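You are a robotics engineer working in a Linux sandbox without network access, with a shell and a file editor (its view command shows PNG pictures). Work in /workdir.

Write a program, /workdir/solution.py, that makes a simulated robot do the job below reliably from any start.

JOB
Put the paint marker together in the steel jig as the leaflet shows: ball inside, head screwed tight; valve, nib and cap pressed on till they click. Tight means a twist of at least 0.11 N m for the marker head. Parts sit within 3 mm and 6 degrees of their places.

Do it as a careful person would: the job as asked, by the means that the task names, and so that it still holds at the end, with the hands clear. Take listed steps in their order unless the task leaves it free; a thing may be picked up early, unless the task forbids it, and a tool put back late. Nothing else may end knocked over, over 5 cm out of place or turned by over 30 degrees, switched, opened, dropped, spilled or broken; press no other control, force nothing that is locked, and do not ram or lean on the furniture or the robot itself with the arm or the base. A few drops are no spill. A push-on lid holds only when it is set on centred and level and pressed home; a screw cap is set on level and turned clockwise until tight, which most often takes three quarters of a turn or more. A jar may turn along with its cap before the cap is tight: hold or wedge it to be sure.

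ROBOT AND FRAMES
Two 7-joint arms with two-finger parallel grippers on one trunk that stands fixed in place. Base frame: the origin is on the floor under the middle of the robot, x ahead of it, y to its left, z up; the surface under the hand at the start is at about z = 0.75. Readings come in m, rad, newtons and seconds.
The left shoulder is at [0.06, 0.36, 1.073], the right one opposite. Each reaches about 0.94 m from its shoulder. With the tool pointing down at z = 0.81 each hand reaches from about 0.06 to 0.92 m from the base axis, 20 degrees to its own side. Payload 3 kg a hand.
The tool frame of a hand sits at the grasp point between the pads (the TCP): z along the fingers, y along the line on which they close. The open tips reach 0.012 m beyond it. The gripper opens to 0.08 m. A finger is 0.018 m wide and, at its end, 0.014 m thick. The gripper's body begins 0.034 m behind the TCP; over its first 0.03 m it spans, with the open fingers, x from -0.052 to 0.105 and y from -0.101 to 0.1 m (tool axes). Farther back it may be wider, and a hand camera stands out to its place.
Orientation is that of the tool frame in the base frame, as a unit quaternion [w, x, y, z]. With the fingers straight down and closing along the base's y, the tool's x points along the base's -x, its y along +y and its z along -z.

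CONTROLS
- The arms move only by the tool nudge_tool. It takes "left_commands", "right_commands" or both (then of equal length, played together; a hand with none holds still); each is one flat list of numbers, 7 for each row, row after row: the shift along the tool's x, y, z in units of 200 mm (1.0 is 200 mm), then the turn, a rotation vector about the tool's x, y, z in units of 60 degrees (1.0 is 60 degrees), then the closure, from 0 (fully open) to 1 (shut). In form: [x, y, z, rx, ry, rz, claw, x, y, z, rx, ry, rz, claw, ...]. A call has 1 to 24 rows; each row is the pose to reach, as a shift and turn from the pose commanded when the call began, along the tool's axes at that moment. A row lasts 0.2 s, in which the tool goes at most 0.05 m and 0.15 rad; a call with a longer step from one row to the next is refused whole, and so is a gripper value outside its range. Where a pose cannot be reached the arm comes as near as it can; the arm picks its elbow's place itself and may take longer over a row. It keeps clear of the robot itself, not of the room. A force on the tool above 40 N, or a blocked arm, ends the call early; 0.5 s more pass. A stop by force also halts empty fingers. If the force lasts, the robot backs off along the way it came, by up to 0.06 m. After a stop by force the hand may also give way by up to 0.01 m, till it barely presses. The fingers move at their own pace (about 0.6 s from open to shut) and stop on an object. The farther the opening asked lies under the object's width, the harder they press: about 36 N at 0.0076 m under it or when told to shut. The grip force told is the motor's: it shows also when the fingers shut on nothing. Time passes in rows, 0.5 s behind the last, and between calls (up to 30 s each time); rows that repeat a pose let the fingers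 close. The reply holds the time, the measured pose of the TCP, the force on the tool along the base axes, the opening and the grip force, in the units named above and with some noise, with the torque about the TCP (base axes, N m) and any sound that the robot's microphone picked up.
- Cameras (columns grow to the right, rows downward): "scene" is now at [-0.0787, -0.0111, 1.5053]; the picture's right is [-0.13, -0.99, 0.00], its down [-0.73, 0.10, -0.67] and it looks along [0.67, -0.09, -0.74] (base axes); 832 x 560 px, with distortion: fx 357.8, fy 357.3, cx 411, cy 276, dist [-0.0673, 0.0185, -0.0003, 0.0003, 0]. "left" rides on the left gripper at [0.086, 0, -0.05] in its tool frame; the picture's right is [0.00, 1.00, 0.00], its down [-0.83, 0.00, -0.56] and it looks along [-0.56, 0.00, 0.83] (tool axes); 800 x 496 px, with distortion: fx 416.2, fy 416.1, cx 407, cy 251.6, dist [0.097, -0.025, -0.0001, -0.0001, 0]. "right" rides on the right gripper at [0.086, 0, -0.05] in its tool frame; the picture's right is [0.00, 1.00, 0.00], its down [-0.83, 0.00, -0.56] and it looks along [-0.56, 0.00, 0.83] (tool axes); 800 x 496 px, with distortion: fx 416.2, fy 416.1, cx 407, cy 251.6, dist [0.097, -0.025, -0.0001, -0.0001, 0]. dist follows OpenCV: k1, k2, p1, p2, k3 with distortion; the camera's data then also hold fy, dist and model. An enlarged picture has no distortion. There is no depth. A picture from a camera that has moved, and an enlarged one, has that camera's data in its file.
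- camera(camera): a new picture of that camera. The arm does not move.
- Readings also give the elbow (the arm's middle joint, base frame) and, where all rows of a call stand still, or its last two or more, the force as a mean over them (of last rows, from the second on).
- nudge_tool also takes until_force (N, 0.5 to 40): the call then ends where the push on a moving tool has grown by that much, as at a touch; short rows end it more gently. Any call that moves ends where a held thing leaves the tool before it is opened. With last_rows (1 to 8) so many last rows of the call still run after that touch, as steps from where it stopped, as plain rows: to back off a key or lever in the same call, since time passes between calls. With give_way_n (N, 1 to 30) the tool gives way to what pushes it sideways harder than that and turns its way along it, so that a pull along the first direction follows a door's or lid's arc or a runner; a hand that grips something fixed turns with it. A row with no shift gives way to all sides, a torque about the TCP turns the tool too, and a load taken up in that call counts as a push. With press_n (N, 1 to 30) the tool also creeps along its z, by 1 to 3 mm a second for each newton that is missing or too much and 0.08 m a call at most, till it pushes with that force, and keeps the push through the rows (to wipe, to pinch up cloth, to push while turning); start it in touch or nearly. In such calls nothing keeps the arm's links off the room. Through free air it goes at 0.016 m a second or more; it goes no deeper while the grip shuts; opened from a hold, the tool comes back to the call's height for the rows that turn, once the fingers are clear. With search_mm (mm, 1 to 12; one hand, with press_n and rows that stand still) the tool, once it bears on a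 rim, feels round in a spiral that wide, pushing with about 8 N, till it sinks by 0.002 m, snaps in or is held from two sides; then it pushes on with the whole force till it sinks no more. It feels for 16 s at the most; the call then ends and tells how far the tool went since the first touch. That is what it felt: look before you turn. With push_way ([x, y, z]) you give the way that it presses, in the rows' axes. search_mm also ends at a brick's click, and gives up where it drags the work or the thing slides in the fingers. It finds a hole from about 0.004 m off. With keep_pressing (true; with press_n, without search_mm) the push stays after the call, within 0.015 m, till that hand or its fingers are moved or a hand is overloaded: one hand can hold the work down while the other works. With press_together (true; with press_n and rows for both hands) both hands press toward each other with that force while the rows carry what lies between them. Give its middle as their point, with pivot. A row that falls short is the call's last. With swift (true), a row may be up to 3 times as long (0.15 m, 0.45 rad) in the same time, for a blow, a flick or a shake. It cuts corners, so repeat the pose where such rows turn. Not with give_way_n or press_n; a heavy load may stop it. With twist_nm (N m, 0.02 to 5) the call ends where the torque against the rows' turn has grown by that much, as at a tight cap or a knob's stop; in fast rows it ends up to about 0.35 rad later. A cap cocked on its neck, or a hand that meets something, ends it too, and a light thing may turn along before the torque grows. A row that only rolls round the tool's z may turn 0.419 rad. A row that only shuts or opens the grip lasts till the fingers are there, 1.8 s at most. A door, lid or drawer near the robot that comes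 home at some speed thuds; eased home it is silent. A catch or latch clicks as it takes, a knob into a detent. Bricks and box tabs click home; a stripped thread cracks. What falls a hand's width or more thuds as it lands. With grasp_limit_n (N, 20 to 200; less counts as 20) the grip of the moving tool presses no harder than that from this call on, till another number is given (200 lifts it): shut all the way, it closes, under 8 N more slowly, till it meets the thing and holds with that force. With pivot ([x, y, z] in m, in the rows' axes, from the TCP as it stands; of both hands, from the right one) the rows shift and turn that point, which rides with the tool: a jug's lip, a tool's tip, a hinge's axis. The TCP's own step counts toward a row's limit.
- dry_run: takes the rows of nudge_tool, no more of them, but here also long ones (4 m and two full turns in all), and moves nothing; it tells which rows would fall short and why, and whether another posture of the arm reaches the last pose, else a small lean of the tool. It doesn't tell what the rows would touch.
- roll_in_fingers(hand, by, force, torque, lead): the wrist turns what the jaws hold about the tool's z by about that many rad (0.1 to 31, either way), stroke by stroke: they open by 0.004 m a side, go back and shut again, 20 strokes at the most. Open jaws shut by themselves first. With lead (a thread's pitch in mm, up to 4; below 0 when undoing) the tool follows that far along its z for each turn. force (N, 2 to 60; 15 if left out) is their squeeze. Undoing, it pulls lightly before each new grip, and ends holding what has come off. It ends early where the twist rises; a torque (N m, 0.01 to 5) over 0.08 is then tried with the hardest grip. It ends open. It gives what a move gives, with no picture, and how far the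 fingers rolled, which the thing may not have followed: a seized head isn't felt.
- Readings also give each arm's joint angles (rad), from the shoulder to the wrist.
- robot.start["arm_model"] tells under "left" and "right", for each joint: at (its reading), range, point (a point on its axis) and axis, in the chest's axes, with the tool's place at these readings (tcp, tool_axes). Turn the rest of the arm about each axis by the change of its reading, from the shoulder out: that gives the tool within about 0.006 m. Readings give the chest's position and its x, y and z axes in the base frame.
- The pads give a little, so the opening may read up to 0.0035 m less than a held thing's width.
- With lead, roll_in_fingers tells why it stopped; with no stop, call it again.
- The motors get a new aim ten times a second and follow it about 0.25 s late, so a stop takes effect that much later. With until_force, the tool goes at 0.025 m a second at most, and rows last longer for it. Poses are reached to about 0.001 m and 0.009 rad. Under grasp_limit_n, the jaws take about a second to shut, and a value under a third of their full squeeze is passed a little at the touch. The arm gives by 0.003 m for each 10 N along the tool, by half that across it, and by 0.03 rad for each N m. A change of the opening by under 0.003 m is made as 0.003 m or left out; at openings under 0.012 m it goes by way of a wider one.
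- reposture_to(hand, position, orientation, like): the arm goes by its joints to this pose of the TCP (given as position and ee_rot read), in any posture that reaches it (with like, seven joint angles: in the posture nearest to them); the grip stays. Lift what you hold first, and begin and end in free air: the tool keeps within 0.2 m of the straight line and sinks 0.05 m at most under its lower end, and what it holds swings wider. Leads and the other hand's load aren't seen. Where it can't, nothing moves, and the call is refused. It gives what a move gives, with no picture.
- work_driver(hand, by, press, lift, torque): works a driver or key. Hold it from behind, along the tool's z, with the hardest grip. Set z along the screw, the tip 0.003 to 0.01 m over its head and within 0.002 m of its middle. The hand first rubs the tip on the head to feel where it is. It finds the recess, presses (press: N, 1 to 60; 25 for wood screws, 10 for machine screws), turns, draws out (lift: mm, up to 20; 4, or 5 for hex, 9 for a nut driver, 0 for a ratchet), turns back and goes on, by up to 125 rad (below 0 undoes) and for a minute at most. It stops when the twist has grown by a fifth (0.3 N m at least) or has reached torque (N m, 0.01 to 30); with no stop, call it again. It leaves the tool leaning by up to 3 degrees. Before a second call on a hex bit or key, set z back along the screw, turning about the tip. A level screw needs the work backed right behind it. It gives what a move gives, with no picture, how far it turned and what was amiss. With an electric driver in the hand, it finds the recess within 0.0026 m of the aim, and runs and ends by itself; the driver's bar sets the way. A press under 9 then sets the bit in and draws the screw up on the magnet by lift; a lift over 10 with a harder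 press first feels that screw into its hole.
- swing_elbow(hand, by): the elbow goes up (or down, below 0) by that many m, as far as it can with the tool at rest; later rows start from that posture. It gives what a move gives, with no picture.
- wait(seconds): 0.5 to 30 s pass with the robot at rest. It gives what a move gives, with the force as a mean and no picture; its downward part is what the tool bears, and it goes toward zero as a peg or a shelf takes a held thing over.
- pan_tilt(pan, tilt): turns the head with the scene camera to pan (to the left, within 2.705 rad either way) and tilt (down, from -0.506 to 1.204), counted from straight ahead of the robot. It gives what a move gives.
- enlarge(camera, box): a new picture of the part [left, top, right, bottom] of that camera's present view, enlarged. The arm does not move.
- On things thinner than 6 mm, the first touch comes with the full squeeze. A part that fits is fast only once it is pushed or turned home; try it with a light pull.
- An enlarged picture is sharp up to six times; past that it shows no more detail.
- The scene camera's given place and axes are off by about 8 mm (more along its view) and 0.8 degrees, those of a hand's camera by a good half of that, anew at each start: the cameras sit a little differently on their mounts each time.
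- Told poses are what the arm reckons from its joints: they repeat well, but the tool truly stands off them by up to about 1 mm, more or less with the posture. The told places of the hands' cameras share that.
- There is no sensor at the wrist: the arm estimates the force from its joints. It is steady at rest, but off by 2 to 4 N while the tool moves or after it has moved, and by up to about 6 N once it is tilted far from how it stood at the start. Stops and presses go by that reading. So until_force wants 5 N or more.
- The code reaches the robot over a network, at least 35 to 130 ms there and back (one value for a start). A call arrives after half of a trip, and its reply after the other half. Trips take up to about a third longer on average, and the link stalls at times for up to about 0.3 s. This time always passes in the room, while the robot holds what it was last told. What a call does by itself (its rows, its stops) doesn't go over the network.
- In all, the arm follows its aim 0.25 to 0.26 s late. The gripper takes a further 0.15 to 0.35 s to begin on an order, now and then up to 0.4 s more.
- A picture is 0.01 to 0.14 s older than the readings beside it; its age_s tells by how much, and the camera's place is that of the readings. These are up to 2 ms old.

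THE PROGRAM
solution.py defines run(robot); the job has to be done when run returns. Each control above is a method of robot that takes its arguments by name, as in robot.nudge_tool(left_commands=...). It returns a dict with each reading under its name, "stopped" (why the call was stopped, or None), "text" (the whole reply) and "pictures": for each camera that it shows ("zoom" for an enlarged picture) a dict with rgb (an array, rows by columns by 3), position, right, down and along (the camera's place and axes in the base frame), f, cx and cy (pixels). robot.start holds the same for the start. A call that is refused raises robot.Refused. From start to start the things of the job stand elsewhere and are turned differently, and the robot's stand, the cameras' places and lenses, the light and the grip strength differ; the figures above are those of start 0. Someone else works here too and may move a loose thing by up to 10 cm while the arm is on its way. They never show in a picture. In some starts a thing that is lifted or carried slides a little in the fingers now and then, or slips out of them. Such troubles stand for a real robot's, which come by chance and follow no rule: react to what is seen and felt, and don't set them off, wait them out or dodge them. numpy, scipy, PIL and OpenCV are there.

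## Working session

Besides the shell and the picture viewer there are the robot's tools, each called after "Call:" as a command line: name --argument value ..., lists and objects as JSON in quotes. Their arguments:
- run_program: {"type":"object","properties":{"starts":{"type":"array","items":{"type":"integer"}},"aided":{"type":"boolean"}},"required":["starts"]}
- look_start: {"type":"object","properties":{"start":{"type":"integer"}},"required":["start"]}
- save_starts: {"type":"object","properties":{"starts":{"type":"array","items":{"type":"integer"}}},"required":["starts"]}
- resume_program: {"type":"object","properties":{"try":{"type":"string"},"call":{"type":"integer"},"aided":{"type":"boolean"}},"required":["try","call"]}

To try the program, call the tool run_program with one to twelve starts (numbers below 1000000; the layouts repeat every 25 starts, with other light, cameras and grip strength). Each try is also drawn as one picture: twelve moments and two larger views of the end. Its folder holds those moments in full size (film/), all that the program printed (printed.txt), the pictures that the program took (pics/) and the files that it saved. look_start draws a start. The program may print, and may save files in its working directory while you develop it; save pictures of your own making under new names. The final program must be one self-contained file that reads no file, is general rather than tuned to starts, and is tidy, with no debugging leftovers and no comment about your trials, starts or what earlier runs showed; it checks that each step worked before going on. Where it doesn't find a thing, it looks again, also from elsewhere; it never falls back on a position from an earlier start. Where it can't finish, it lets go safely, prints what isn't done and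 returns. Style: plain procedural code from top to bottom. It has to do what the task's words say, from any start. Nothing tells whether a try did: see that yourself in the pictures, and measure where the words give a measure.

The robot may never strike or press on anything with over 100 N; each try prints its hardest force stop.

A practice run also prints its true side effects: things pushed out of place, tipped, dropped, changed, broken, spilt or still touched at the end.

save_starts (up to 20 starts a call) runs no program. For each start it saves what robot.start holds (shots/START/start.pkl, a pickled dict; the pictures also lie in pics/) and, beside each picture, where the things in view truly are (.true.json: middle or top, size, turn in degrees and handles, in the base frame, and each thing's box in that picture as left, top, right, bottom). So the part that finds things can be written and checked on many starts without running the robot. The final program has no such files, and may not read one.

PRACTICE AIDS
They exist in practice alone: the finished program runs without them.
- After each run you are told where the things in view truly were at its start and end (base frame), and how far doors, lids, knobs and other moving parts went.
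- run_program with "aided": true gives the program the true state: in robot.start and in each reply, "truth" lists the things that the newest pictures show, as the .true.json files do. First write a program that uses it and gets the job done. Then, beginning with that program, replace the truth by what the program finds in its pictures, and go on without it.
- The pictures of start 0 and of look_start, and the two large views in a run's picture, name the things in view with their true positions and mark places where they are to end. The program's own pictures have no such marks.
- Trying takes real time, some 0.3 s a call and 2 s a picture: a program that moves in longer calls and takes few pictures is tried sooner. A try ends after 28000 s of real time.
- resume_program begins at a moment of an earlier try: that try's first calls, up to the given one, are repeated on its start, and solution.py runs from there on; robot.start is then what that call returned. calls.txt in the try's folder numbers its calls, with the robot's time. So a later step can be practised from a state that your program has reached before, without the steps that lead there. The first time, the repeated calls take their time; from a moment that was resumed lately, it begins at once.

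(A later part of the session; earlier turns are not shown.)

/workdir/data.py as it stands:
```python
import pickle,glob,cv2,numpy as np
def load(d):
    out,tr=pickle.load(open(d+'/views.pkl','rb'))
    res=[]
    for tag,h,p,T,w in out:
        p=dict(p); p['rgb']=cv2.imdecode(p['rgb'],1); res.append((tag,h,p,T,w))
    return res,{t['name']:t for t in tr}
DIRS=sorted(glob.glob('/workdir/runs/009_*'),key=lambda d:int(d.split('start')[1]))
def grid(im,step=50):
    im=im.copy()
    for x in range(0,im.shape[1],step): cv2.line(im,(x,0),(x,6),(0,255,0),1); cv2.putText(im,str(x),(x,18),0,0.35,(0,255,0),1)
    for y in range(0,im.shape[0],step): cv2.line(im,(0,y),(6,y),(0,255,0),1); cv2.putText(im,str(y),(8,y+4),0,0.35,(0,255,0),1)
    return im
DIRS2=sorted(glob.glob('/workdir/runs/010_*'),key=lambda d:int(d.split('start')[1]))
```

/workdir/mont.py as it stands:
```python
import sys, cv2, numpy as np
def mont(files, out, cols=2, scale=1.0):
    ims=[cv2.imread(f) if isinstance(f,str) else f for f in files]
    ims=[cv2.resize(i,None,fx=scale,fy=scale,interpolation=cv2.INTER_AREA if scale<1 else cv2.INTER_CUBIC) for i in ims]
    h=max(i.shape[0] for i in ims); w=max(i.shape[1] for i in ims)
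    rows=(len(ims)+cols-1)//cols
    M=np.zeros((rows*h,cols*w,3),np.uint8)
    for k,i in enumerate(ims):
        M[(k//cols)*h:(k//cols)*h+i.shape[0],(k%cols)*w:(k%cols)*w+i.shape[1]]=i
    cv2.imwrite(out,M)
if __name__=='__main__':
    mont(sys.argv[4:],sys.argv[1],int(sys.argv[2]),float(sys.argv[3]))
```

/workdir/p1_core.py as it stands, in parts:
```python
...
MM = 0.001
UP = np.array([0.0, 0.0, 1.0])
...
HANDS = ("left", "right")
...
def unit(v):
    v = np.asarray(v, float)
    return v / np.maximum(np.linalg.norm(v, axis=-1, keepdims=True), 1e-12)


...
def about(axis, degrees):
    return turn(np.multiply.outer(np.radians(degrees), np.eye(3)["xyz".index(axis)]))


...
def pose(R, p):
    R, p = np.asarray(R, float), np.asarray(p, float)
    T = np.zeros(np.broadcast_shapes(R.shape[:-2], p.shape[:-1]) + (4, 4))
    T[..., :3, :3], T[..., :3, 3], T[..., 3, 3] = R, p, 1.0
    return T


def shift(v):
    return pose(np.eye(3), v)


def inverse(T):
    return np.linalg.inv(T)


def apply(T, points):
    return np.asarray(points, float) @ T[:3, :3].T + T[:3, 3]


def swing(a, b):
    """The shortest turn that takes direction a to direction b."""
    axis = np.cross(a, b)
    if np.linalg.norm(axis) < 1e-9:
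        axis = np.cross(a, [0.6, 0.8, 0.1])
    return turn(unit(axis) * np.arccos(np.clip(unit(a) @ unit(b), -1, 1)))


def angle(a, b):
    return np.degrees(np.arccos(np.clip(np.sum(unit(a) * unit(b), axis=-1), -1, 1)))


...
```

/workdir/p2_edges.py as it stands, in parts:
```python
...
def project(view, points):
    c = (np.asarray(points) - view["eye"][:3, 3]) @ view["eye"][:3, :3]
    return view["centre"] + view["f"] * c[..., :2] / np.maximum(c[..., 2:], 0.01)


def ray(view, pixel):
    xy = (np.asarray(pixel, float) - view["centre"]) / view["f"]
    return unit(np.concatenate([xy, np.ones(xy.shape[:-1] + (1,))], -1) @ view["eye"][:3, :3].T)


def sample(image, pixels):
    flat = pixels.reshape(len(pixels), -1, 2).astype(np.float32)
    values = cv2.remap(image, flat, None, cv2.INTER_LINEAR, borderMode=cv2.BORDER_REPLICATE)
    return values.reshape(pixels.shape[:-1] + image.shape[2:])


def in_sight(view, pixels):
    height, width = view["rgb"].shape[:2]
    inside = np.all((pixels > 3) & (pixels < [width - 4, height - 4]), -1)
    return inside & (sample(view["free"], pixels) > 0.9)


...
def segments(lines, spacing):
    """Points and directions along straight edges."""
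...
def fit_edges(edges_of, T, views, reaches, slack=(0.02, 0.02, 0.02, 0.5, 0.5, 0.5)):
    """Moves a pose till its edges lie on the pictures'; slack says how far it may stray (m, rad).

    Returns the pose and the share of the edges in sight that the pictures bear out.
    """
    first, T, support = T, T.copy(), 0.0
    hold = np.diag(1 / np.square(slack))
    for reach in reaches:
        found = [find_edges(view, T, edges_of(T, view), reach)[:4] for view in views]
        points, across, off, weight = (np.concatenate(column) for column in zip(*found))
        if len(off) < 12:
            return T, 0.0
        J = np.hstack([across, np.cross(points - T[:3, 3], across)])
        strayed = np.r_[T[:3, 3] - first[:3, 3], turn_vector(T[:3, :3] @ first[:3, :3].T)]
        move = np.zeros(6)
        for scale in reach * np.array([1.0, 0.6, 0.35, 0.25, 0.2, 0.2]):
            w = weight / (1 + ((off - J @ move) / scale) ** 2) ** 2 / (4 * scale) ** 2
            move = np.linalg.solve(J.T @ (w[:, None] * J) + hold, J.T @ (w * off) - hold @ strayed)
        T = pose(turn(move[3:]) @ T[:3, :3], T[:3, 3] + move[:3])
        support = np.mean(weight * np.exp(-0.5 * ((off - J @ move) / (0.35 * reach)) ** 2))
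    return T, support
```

```bash
cd /workdir
cat > t4.py <<'E'
exec(open('p1_core.py').read()); exec(open('p2_edges.py').read())
from data import *
np.set_printoptions(precision=2,suppress=True,linewidth=200)
M0=np.load('tmp/M0.npy'); X,Ts=pickle.load(open('tmp/fingfit2.pkl','rb'))
Ts=Ts[8:]; i=0; rows={}
def ch(c): c=np.log(np.maximum(c,1)+4.); return np.array([c[0]-c[1],c[1]-c[2],c.mean()])
for d in DIRS:
    o,t=load(d)
    for hh in HANDS:
        M=inverse(Ts[i])@M0; i+=1
        V={tag:dict(eye=T@M,f=p['f'],centre=np.array([p['cx'],p['cy']]),rgb=p['rgb'].astype(np.float32),T=T) for tag,h,p,T,w in o if h==hh}
        def at(v,P,r=0.003):
            u=project(v,np.array(P)+np.random.default_rng(0).uniform(-r,r,(200,3))*[1,1,0]); return np.median(sample(v['rgb'],u[None])[0],0)
        wh=np.mean([at(V['open%d'%k],apply(V['open%d'%k]['T'],[0.008,(2*k-1)*0.052,0.003]),0.001) for k in (0,1)],0)
        f=V['full']; B=np.array(t['paint marker board']['centre'])
        tab=np.median(f['rgb'][100:350,200:600].reshape(-1,3),0)
        W=ch(wh); 
        R={'white':W,'table':ch(tab),'table-w':ch(tab)-W}
        T0=ch(tab)*[1,1,0]
        R['board']=ch(at(f,B,0.07))-ch(tab)
        for n in ['steel jig','mixing ball','yellow flow ring','marker valve','marker head','marker nib','marker cap','marker barrel']:
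            v=V[n]; P=np.array(t[n]['centre'])
            if n=='steel jig': y=np.radians(t[n]['yaw']); P=P+[0.036*np.cos(y),0.036*np.sin(y),0.018]
            if n=='yellow flow ring': P=P+[0.0085,0,0.004]
            if n=='mixing ball': P=P+[0,0,0.004]
            c=at(v,P,0.0012 if 'ring' in n else 0.003)
            R[n]=ch(c)-T0-[0,0,ch(np.median(v['rgb'].reshape(-1,3),0))[2]]; R[n+' -w']=ch(c)-W*[1,1,0]
        for k,v in R.items(): rows.setdefault(k,[]).append(v)
for k,v in rows.items():
    v=np.array(v); print('%-22s'%k,np.median(v,0),'p10',np.percentile(v,8,0),'p90',np.percentile(v,92,0))
E
python3 t4.py
```

```text
white                  [-0.01 -0.    5.34] p10 [-0.04 -0.03  5.24] p90 [0.02 0.04 5.46]
table                  [0.28 0.26 4.77] p10 [0.24 0.22 4.65] p90 [0.31 0.33 4.89]
table-w                [ 0.29  0.27 -0.61] p10 [ 0.26  0.25 -0.71] p90 [ 0.3   0.28 -0.43]
board                  [-0.11  0.03  0.01] p10 [-0.17 -0.06 -0.07] p90 [-0.08  0.05  0.08]
steel jig              [-0.24 -0.25  0.16] p10 [-0.27 -0.27  0.08] p90 [-0.19 -0.24  0.32]
steel jig -w           [0.04 0.02 4.85] p10 [0.02 0.   4.66] p90 [0.07 0.03 5.14]
mixing ball            [-0.21 -0.25  0.1 ] p10 [-0.27 -0.28 -0.06] p90 [-0.14 -0.21  0.18]
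mixing ball -w         [0.07 0.02 4.78] p10 [ 0.02 -0.    4.59] p90 [0.15 0.05 5.08]
yellow flow ring       [-0.11  0.73 -0.03] p10 [-0.12  0.08 -0.54] p90 [-0.03  0.78  0.04]
yellow flow ring -w    [0.18 1.   4.7 ] p10 [0.17 0.36 4.24] p90 [0.25 1.05 4.95]
marker valve           [-0.28 -0.29 -0.03] p10 [-0.77 -0.76 -0.31] p90 [-0.24 -0.23  0.45]
marker valve -w        [ 0.03 -0.02  4.86] p10 [-0.48 -0.47  4.32] p90 [0.05 0.04 5.27]
marker head            [-0.27 -0.28 -0.74] p10 [-0.28 -0.29 -1.08] p90 [-0.24 -0.26 -0.47]
marker head -w         [ 0.03 -0.    4.  ] p10 [ 0.01 -0.02  3.69] p90 [0.04 0.01 4.32]
marker nib             [-0.25 -0.2   0.49] p10 [-0.26 -0.22  0.43] p90 [-0.21 -0.18  0.54]
marker nib -w          [0.04 0.07 5.27] p10 [0.03 0.05 5.09] p90 [0.06 0.08 5.41]
marker cap             [ 0.86 -0.98 -0.09] p10 [ 0.68 -1.02 -0.2 ] p90 [ 0.93 -0.8   0.03]
marker cap -w          [ 1.16 -0.7   4.7 ] p10 [ 0.95 -0.73  4.43] p90 [ 1.23 -0.53  4.85]
marker barrel          [-0.23 -0.24  0.46] p10 [-0.27 -1.01 -0.23] p90 [ 0.9  -0.19  0.61]
marker barrel -w       [0.06 0.04 5.06] p10 [ 0.03 -0.75  4.52] p90 [1.18 0.07 5.34]
```

```bash
cd /workdir; cat > p2a_shapes.py <<'E'


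# ------------------------------------------------------------------ shapes

def solid(profile, tone, half=(0, 0), creased=True, lift=0.0):
    """A body swept from a profile of (radius, height) in mm, from the bottom round the outside to the top.

    With half, the sweep goes round a rectangle of those half sides, which gives a box with round corners.
    """
    half = np.array(half) * MM
    if half.any():
        base, normal = [], []
        corners = half * np.array([[1, 1], [-1, 1], [-1, -1], [1, -1], [1, 1]])
        for k in range(4):
            run = np.linspace(corners[k], corners[k + 1], 14)[1:-1]
            base += [corners[k]] * 7 + list(run)
            normal += list(90 * k + np.linspace(0, 90, 7)) + [90 * k + 90] * len(run)
    else:
        base, normal = np.zeros((60, 2)), np.arange(60) * 6
    normal = about("z", np.array(normal, float))[:, :, 0]
    profile = (np.array(profile, float) + [0, lift]) * MM
    rings = np.pad(base, ((0, 0), (0, 1))) + profile[:, :1, None] * normal + profile[:, 1:, None] * UP
    slope = unit(np.diff(profile, axis=0))
    tall = np.flatnonzero(np.diff(profile[:, 1]) > 1.6 * MM)
    slabs = [(profile[k:k + 2, 0].max(), max(profile[k, 1] - 1.6 * MM, profile[0, 1]),
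              min(profile[k + 1, 1] + 1.6 * MM, profile[-1, 1])) for k in tall]
    return {"profile": profile, "tone": tone, "half": half, "creased": creased, "rings": rings, "normal": normal,
            "faces": slope[:, 1:, None] * normal - slope[:, :1, None] * UP, "slabs": slabs}


def sphere(radius, tone, lift=0.0):
    a = np.radians(np.linspace(-90, 90, 11))
    return solid(radius * np.c_[np.cos(a), np.sin(a)], tone, creased=False, lift=lift)


def off_axis(body, points):
    d = np.abs(points[..., :2]) - body["half"]
    return np.linalg.norm(np.maximum(d, 0), axis=-1) + np.minimum(d.max(-1), 0)


def distance(shape, points):
    """How far points lie outside a shape (below 0: inside)."""
    least = np.full(points.shape[:-1], np.inf)
    for body in shape:
        out = off_axis(body, points)
        for radius, low, high in body["slabs"]:
            a, b = out - radius, np.maximum(low - points[..., 2], points[..., 2] - high)
            least = np.minimum(least, np.hypot(np.maximum(a, 0), np.maximum(b, 0)) + np.minimum(np.maximum(a, b), 0))
    return least


def hidden(shape, points, eye):
    """Which points the shape covers, seen from the eye."""
    way = points[:, None] + np.geomspace(0.7 * MM, 0.08, 26)[:, None] * unit(eye - points)[:, None]
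    covered = np.zeros(len(points), bool)
    for body in shape:
        r, z = body["profile"].T
        within = (way[..., 2] > z[0] + 0.1 * MM) & (way[..., 2] < z[-1] - 0.1 * MM)
        covered |= (within & (off_axis(body, way) < np.interp(way[..., 2], z, r) - 0.15 * MM)).any(1)
    return covered


def outline(shape, eye, with_creases):
    """The shape's edges as seen from the eye: points, directions, outward normals and the tone inside."""
    columns = []
    for body in shape:
        rings, faces, normal = body["rings"], body["faces"], body["normal"]
        facing = np.sum(faces * (eye - rings[:-1]), 2)
        front = facing > 0
        around = np.cross(UP, normal)
        for k in range(len(rings)):
            below, above = max(k - 1, 0), min(k, len(faces) - 1)
            rim = front[below] != front[above]
            crease = front[below] & front[above] & body["creased"] & (with_creases or below == above)
            keep = (rim | crease) & (body["profile"][k, 0] > 0.1 * MM)
            columns.append((rings[k, keep], around[keep], (faces[below] + faces[above])[keep],
                            np.where(rim[keep], body["tone"], "")))
        for k, j in zip(*np.nonzero(front != np.roll(front, -1, 1))):
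            i = (j + 1) % len(normal)
            share = facing[k, j] / (facing[k, j] - facing[k, i])
            points, along = segments([rings[k:k + 2, j] * (1 - share) + rings[k:k + 2, i] * share], 1.0 * MM)[:2]
            columns.append((points, along, np.tile(faces[k, j], (len(points), 1)), np.full(len(points), body["tone"])))
    points, along, outward, tones = (np.concatenate(column) for column in zip(*columns))
    keep = ~hidden(shape, points, eye) & (np.linalg.norm(np.cross(along, unit(eye - points)), axis=1) > 0.2)
    return points[keep], along[keep], outward[keep], tones[keep]


def rectangle(x, y, z):
    corners = np.array([[x, y, z], [-x, y, z], [-x, -y, z], [x, -y, z]])
    return [[corners[k - 1], corners[k]] for k in range(4)]
E
cat > p2b_models.py <<'E'


# Each part has its origin in the middle of its underside and z up, as it stands in the finished marker.
SHAPES = {
    "jig": [solid([(0, 0), (0.01, 0), (0.01, 36), (0, 36)], "pale", half=(50, 40))],
    "barrel": [solid([(0, 0), (2, 0), (3.4, 0.6), (4, 2), (4, 82), (3.1, 84.1), (1, 85), (0, 85)], "print",
                     half=(19, 10), creased=False),
               solid([(11, 85), (11, 98.5), (10.5, 99), (8.8, 99)], "pale")],
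    "ball": [sphere(6.35, "", lift=6.35)],
    "valve": [solid([(0, 0), (7, 0), (8.5, 1.5), (8.5, 12), (11.5, 12), (11.5, 14), (6, 14)], "blue"),
              solid([(6, 14), (6, 25), (5, 26), (0, 26)], "pale")],
    "ring": [solid([(6.8, 0), (10.5, 0), (10.5, 9), (6.8, 9)], "yellow")],
    "head": [solid([(13, 0), (15.7, 0), (15.7, 30), (15, 31), (11, 31), (11, 44.3), (10.3, 45), (8, 45)], "dark")],
    "nib": [solid([(0, 0), (6.3, 0), (7.5, 1.2), (7.5, 32), (4.5, 35), (0, 35)], "pale")],
    "cap": [solid([(12, 0), (14.5, 0), (14.5, 41.5), (13, 43), (0, 43)], "pink")],
}
E
cat > p2c_tones.py <<'E'


# ----------------------------------------------------------------- colours

def soft(value, width):
    return np.clip(0.5 + value / (2 * width), 0, 1).astype(np.float32)


def tone(view, name):
    """For each pixel, how much it looks like that material, from 0 to 1."""
    tones = view["tones"]
    if not tones:
        red, green, blue = cv2.split(np.log(cv2.GaussianBlur(view["rgb"], (0, 0), 1.0) + 0.016))
        a, b = red - green, green - blue
        light = (red + green + blue) / 3 - np.log(0.45)
        tint = np.abs(a) + np.abs(b)
        tones["pink"] = soft(a - b - 0.9, 0.3)
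        tones["blue"] = soft(-a - b - 0.35, 0.15)
        tones["yellow"] = soft(b - 0.5 * a - 0.5, 0.12)
        tones["pale"] = soft(0.24 - tint, 0.1) * soft(light + 0.35, 0.15)
        tones["dark"] = soft(0.3 - tint, 0.12) * soft(-0.25 - light, 0.15)
        tones["print"] = np.minimum(tones["pale"] + soft(a - b - 0.3, 0.2) * soft(0.05 - b, 0.05), 1)
        tones["board"] = soft(b - a - 0.05, 0.04) * soft(a + b - 0.3, 0.08)
    return tones[name]


def make_view(rgb, eye, f, centre, free):
    """A picture made ready for measuring, with the wood brought to a set brightness."""
    logs = np.log(rgb[::4, ::4][free[::4, ::4] > 0.5] + 0.016)
    wood = (logs[:, 0] - logs[:, 2] > 0.35) & (logs[:, 1] - logs[:, 2] > 0.12) & (logs[:, 1] - logs[:, 2] < 0.5)
    level = np.exp(np.median(logs[wood].mean(1))) if wood.sum() > 0.05 * len(wood) else 0.45
    return {"rgb": (rgb * np.clip(0.45 / level, 0.5, 2.0)).astype(np.float32), "eye": eye, "f": f,
            "centre": np.array(centre, float), "free": free, "tones": {}, "smooth": {}}
E
cat > p2d_find.py <<'E'


# ----------------------------------------------------------- finding parts

TABLE_Z = 0.75
BOARD_Z = 0.758
BALL_GLINT = [sphere(4.5, "pale", lift=8.6)]
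JIG_TOP = [solid([(0, 35.9), (0.01, 35.9), (0.01, 36), (0, 36)], "pale", half=(49.5, 39.5))]
LOOKS = dict(SHAPES, ball=BALL_GLINT, jig=JIG_TOP)
HEIGHT = {name: max(body["profile"][-1, 1] for body in shape) for name, shape in SHAPES.items()}
RESTS = {
    "jig": [(0, 0)], "barrel": [(0, 0), (90, 0), (90, 90)], "ball": [(0, 0)],
    "valve": [(0, 0), (76, 0), (115, 0)], "ring": [(0, 0), (32, 0), (90, 0)],
    "head": [(90, 0), (0, 0), (180, 0)], "nib": [(90, 0), (0, 0), (180, 0)], "cap": [(90, 0), (0, 0), (180, 0)],
}


def surface(shape):
    return np.vstack([body["rings"].reshape(-1, 3) for body in shape])


def middle(name, T):
    return apply(T, HEIGHT[name] / 2 * UP)


def jig_edges():
    lines = rectangle(49.5, 39.5, 35.5) + rectangle(24, 15, 35.5)
    lines += [[[x, y, 35.5], [x, 2.4 * y, 35.5]] for x in (-24, 24) for y in (-16, 16)]
    points, along, outward, tones = segments(np.array(lines) * MM, 2 * MM)
    rim = np.abs(np.abs(points[:, :2]) - [49.5 * MM, 39.5 * MM]) < 0.01 * MM
    outward[:, :2] = rim * np.sign(points[:, :2])
    return points, along, outward, np.where(rim.any(1), "pale", "")


def edges_of(name):
    if name == "jig":
        return lambda T, view, reach: jig_edges()
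    return lambda T, view, reach: outline(LOOKS[name], apply(inverse(T), view["eye"][:3, 3]), reach < 0.65 * MM)


def on_level(view, pixel, z):
    way = ray(view, pixel)
    return view["eye"][:3, 3] + way * ((z - view["eye"][2, 3]) / np.minimum(way[..., 2], -0.05))[..., None]


def paint(shape, T, view, size):
    """Draws which of the shape's bodies each pixel shows (0: none)."""
    canvas = np.zeros(size, np.uint8)
    pieces = [(number, apply(T, body["rings"][k:k + 2].reshape(-1, 3))) for number, body in enumerate(shape, 1)
              for k in range(len(body["rings"]) - 1) if body["profile"][k + 1, 1] > body["profile"][k, 1]]
    for number, points in sorted(pieces, key=lambda piece: -np.linalg.norm(piece[1].mean(0) - view["eye"][:3, 3])):
        hull = cv2.convexHull(np.round(16 * project(view, points)).astype(np.int32))
        cv2.fillConvexPoly(canvas, hull, number, cv2.LINE_8, 4)
    return canvas


def guesses(name, view, pixel, play):
    """Resting poses of a part within play (m) of a pixel, best match of its colours first."""
    shape, grain = LOOKS[name], (1.6 if name in ("jig", "barrel") else 0.55) * MM
    span = np.linalg.norm(surface(SHAPES[name]) - HEIGHT[name] / 2 * UP, axis=1).max() + 8 * grain
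    far = np.linalg.norm(on_level(view, pixel, BOARD_Z + 0.015) - view["eye"][:3, 3])
    small = {"eye": pose(swing(view["eye"][:3, 2], ray(view, pixel)) @ view["eye"][:3, :3], view["eye"][:3, 3]),
             "f": far / grain}
    inner, outer = int(1.15 * span / grain), int((1.15 * span + play) / grain) + 1
    window = dict(small, centre=np.array([outer, outer], float))
    grid = np.stack(np.meshgrid(*[np.arange(2 * outer + 1)] * 2), -1)
    source = project(view, small["eye"][:3, 3] + ray(window, grid))
    known = in_sight(view, source)
    maps = [np.where(known, sample(cv2.GaussianBlur(tone(view, body["tone"]), (0, 0), 0.4 * view["f"] / small["f"]),
                                   source), np.float32(0.2)) for body in shape]
    results = []
    for tilt, roll in RESTS[name]:
        round_about = tilt % 180 == 0 and name not in ("jig", "barrel")
        for yaw in [0] if round_about else range(0, 180 if tilt == 0 else 360, 10 if name == "jig" else 15):
            R = about("z", yaw) @ about("y", tilt) @ about("z", roll)
            centre = R @ (HEIGHT[name] / 2 * UP)
            level = BOARD_Z - 3 * MM + centre[2] - (surface(SHAPES[name]) @ R[2]).min()
            T = pose(R, on_level(view, pixel, level) - centre)
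            canvas = paint(shape, T, dict(small, centre=np.array([inner, inner], float)), (2 * inner + 1,) * 2)
            band = (cv2.dilate(canvas, cv2.getStructuringElement(cv2.MORPH_ELLIPSE, (11, 11))) > 0) & (canvas == 0)
            score = sum(cv2.matchTemplate(seen, ((canvas == number) / np.sum(canvas > 0)).astype(np.float32),
                                          cv2.TM_CCORR) for number, seen in enumerate(maps, 1))
            score -= cv2.matchTemplate(np.maximum.reduce(maps), (band / band.sum()).astype(np.float32), cv2.TM_CCORR)
            _, best, _, place = cv2.minMaxLoc(score)
            results.append((best, pose(R, on_level(window, np.add(place, inner), level) - centre)))
    return sorted(results, key=lambda result: -result[0])


def flipped(name, T):
    return T @ pose(about("x", 180.0), HEIGHT[name] * UP)


def refine(name, T, views, first=3 * MM, stray=0.01):
    """Fits a part's pose to the pictures, from a guess that is good to about first."""
    last = 1.0 * MM if name in ("ball", "jig", "barrel") else 0.5 * MM
    reaches = list(np.geomspace(max(first, last), last, 5)) + [last]
    turning = 1e-4 if name == "ball" else 0.25
    return fit_edges(edges_of(name), T, views, reaches, (stray,) * 3 + (turning,) * 3)
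E
sed -i 's/edges_of(T, view), reach)/edges_of(T, view, reach), reach)/' p2_edges.py
cat > devlib.py <<'E'
for _f in ['p1_core.py','p2a_shapes.py','p2b_models.py','p2c_tones.py','p2_edges.py','p2d_find.py']: exec(open('/workdir/'+_f).read())
from data import *
from mont import mont
np.set_printoptions(precision=2,suppress=True,linewidth=200)
FULL={'jig':'steel jig','barrel':'marker barrel','ball':'mixing ball','valve':'marker valve','ring':'yellow flow ring','head':'marker head','nib':'marker nib','cap':'marker cap'}
M0=np.load('/workdir/tmp/M0.npy'); FX,FT=pickle.load(open('/workdir/tmp/fingfit2.pkl','rb'))
GAUGE=shift([0.0004,-0.00012,-0.0004])
def views_of(d):
    i=2*DIRS2.index(d) if d in DIRS2 else 8+2*DIRS.index(d)
    o,t=load(d); V={}
    for k,hh in enumerate(HANDS):
        M=GAUGE@inverse(FT[i+k])@M0
        oo=[x for x in o if x[1]==hh]; wh=[]
        for tag,h,p,T,w in oo:
            if tag[:4]=='open':
                v=dict(eye=M,f=p['f'],centre=np.array([p['cx'],p['cy']]))
                wh.append(np.median(sample(p['rgb'].astype(np.float32),project(v,np.array([[[0.008,(2*int(tag[4])-1)*0.052,z] for z in np.linspace(-0.002,0.008,30)]])))[0],0))
        wh=np.mean(wh,0); gain=wh.mean()/wh/255
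        for tag,h,p,T,w in oo:
            V.setdefault((tag,h),[]).append(make_view(p['rgb']*gain.astype(np.float32),T@M,p['f'],(p['cx'],p['cy']),np.ones(p['rgb'].shape[:2],np.float32)))
    return V,t
def draw(v,T,ed,im=None):
    if im is None: im=np.clip(v['rgb'][...,::-1]*255,0,255).astype(np.uint8).copy()
    e=ed(T,v,0.0005)
    for u,t in zip(project(v,apply(T,e[0])),e[3]):
        if abs(u).max()<5000: cv2.circle(im,tuple(int(x) for x in np.round(u*8)),8,(0,255,0) if t else (0,0,255),-1,cv2.LINE_AA,3)
    return im
def crop(v,P,im,w=0.035,size=380):
    u=project(v,P); r=w*v['f']/np.linalg.norm(P-v['eye'][:3,3]); s=size/2/r
    return cv2.warpAffine(im,np.array([[s,0,size/2-s*u[0]],[0,s,size/2-s*u[1]]]),(size,size),flags=cv2.INTER_LINEAR)
E
cat > t5.py <<'E'
from devlib import *
import time
fits=[];ims=[]
for d in DIRS2:
    V,t=views_of(d)
    for n,fn in FULL.items():
        vs=[v for h in HANDS for v in V.get((fn,h),[])]
        P=np.array(t[fn]['centre']); t0=time.time()
        g=guesses(n,vs[0],project(vs[0],P+[0.003,-0.002,0]),0.012); t1=time.time()
        c=[T for s,T in g[:3]]
        if n in('cap','nib','barrel') : c.append(flipped(n,c[0]))
        r=[refine(n,T,vs,4*MM) for T in c]
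        T,s=max(r,key=lambda x:x[1]); fits.append((d,n,T))
        print(d[-2:],'%-6s'%n,len(vs),'g %.2f'%g[0][0],np.array([x[1] for x in r]),(middle(n,T)-P)*1000,'tilt %.1f'%angle(T[:3,2],UP),t[fn]['tilt'],'%.1fs %.1fs'%(t1-t0,time.time()-t1))
        if d in DIRS2[:2]: ims.append(crop(vs[0],P,draw(vs[0],T,edges_of(n)),0.07 if n in('jig','barrel') else 0.03 if n in('head','cap') else 0.02))
pickle.dump(fits,open('tmp/fits.pkl','wb')); mont(ims,'tmp/m1.png',4)
E
python3 t5.py
```

```text
28 jig    4 g 0.91 [0.44 0.44 0.44] [-0.38 -0.98 -2.03] tilt 0.6 0 0.1s 0.4s
28 barrel 4 g 0.81 [0.38 0.17 0.37 0.21] [-0.32 -0.19 -0.42] tilt 89.0 90 0.2s 0.8s
28 ball   4 g 0.82 [0.28] [-0.77  0.23  0.71] tilt 0.0 0 0.0s 0.3s
28 valve  4 g 0.89 [0.39 0.13 0.12] [ 0.29 -0.1  -0.56] tilt 0.7 0 0.3s 0.9s
28 ring   4 g 0.75 [0.46 0.38 0.39] [-0.09  0.2   0.39] tilt 2.1 0 0.2s 0.7s
28 head   4 g 0.80 [0.24 0.24 0.09] [ 0.07 -0.86  0.51] tilt 94.4 90 0.2s 0.9s
28 nib    4 g 0.87 [0.4  0.34 0.12 0.34] [ 1.3  -0.67 -0.37] tilt 90.3 90 0.2s 0.8s
28 cap    4 g 0.90 [0.41 0.26 0.41 0.26] [-0.42  0.58 -0.58] tilt 90.2 90 0.2s 0.7s
32 jig    4 g 0.86 [0.53 0.53 0.53] [-0.56  0.6  -1.91] tilt 10.2 10 0.1s 0.4s
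32 barrel 4 g 0.83 [0.46 0.22 0.22 0.25] [-0.05  0.27 -1.53] tilt 88.7 90 0.2s 0.8s
32 ball   4 g 0.82 [0.37] [-1.24  0.18  0.64] tilt 0.0 0 0.0s 0.2s
32 valve  2 g 0.76 [0.56 0.56 0.56] [-0.56 -0.26 -1.21] tilt 76.0 76 0.2s 0.3s
32 ring   4 g 0.74 [0.57 0.41 0.39] [-0.22  0.22 -0.59] tilt 0.1 0 0.1s 0.4s
32 head   4 g 0.80 [0.36 0.09 0.35] [-0.99  0.1   0.05] tilt 90.1 90 0.1s 0.5s
32 nib    4 g 0.80 [0.41 0.59 0.41 0.59] [-0.85  0.53  0.37] tilt 89.9 90 0.1s 0.5s
32 cap    4 g 0.93 [0.34 0.48 0.48 0.48] [-0.37 -0.12 -0.74] tilt 89.4 90 0.1s 0.6s
34 jig    4 g 0.82 [0.48 0.48 0.48] [ 0.13  0.23 -2.06] tilt 0.7 0 0.1s 0.5s
34 barrel 4 g 0.73 [0.45 0.21 0.45 0.4 ] [0.23 0.14 0.12] tilt 0.9 0 0.2s 1.0s
34 ball   4 g 0.78 [0.38] [-0.52  0.62  2.13] tilt 0.0 0 0.0s 0.3s
34 valve  4 g 0.90 [0.44 0.11 0.14] [-0.09  0.14 -0.07] tilt 1.2 0 0.2s 0.7s
34 ring   4 g 0.74 [0.47 0.38 0.38] [0.06 0.43 0.1 ] tilt 2.7 0 0.1s 0.5s
34 head   4 g 0.73 [0.3  0.08 0.11] [ 0.44  0.26 -0.1 ] tilt 91.0 90 0.1s 0.7s
34 nib    4 g 0.81 [0.4  0.32 0.32 0.32] [ 0.7  -0.15  0.13] tilt 90.4 90 0.1s 0.6s
34 cap    4 g 0.87 [0.45 0.38 0.19 0.38] [ 0.54  0.45 -0.32] tilt 91.0 90 0.1s 0.7s
43 jig    4 g 0.87 [0.54 0.54 0.54] [-1.38  0.04 -1.71] tilt 0.7 0 0.1s 0.6s
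43 barrel 4 g 0.73 [0.55 0.55 0.08 0.64] [ -0.09  -0.1  -12.91] tilt 179.9 0 0.2s 1.1s
43 ball   4 g 0.81 [0.35] [ 0.02  0.13 -1.29] tilt 0.0 0 0.0s 0.3s
43 valve  4 g 0.76 [0.37 0.37 0.37] [ 0.82 -0.55 -1.08] tilt 75.8 76 0.2s 0.7s
43 ring   4 g 0.89 [0.29 0.2  0.3 ] [ 0.4   0.02 -0.73] tilt 23.2 34 0.1s 0.4s
43 head   4 g 0.80 [0.3 0.3 0.1] [-0.28 -0.89 -0.42] tilt 89.2 90 0.1s 0.5s
43 nib    4 g 0.82 [0.33 0.28 0.28 0.28] [-0.68  0.39  0.27] tilt 86.6 90 0.1s 0.5s
43 cap    4 g 0.88 [0.35 0.31 0.36 0.31] [ 0.13 -0.24 -0.88] tilt 88.0 90 0.1s 0.5s
```

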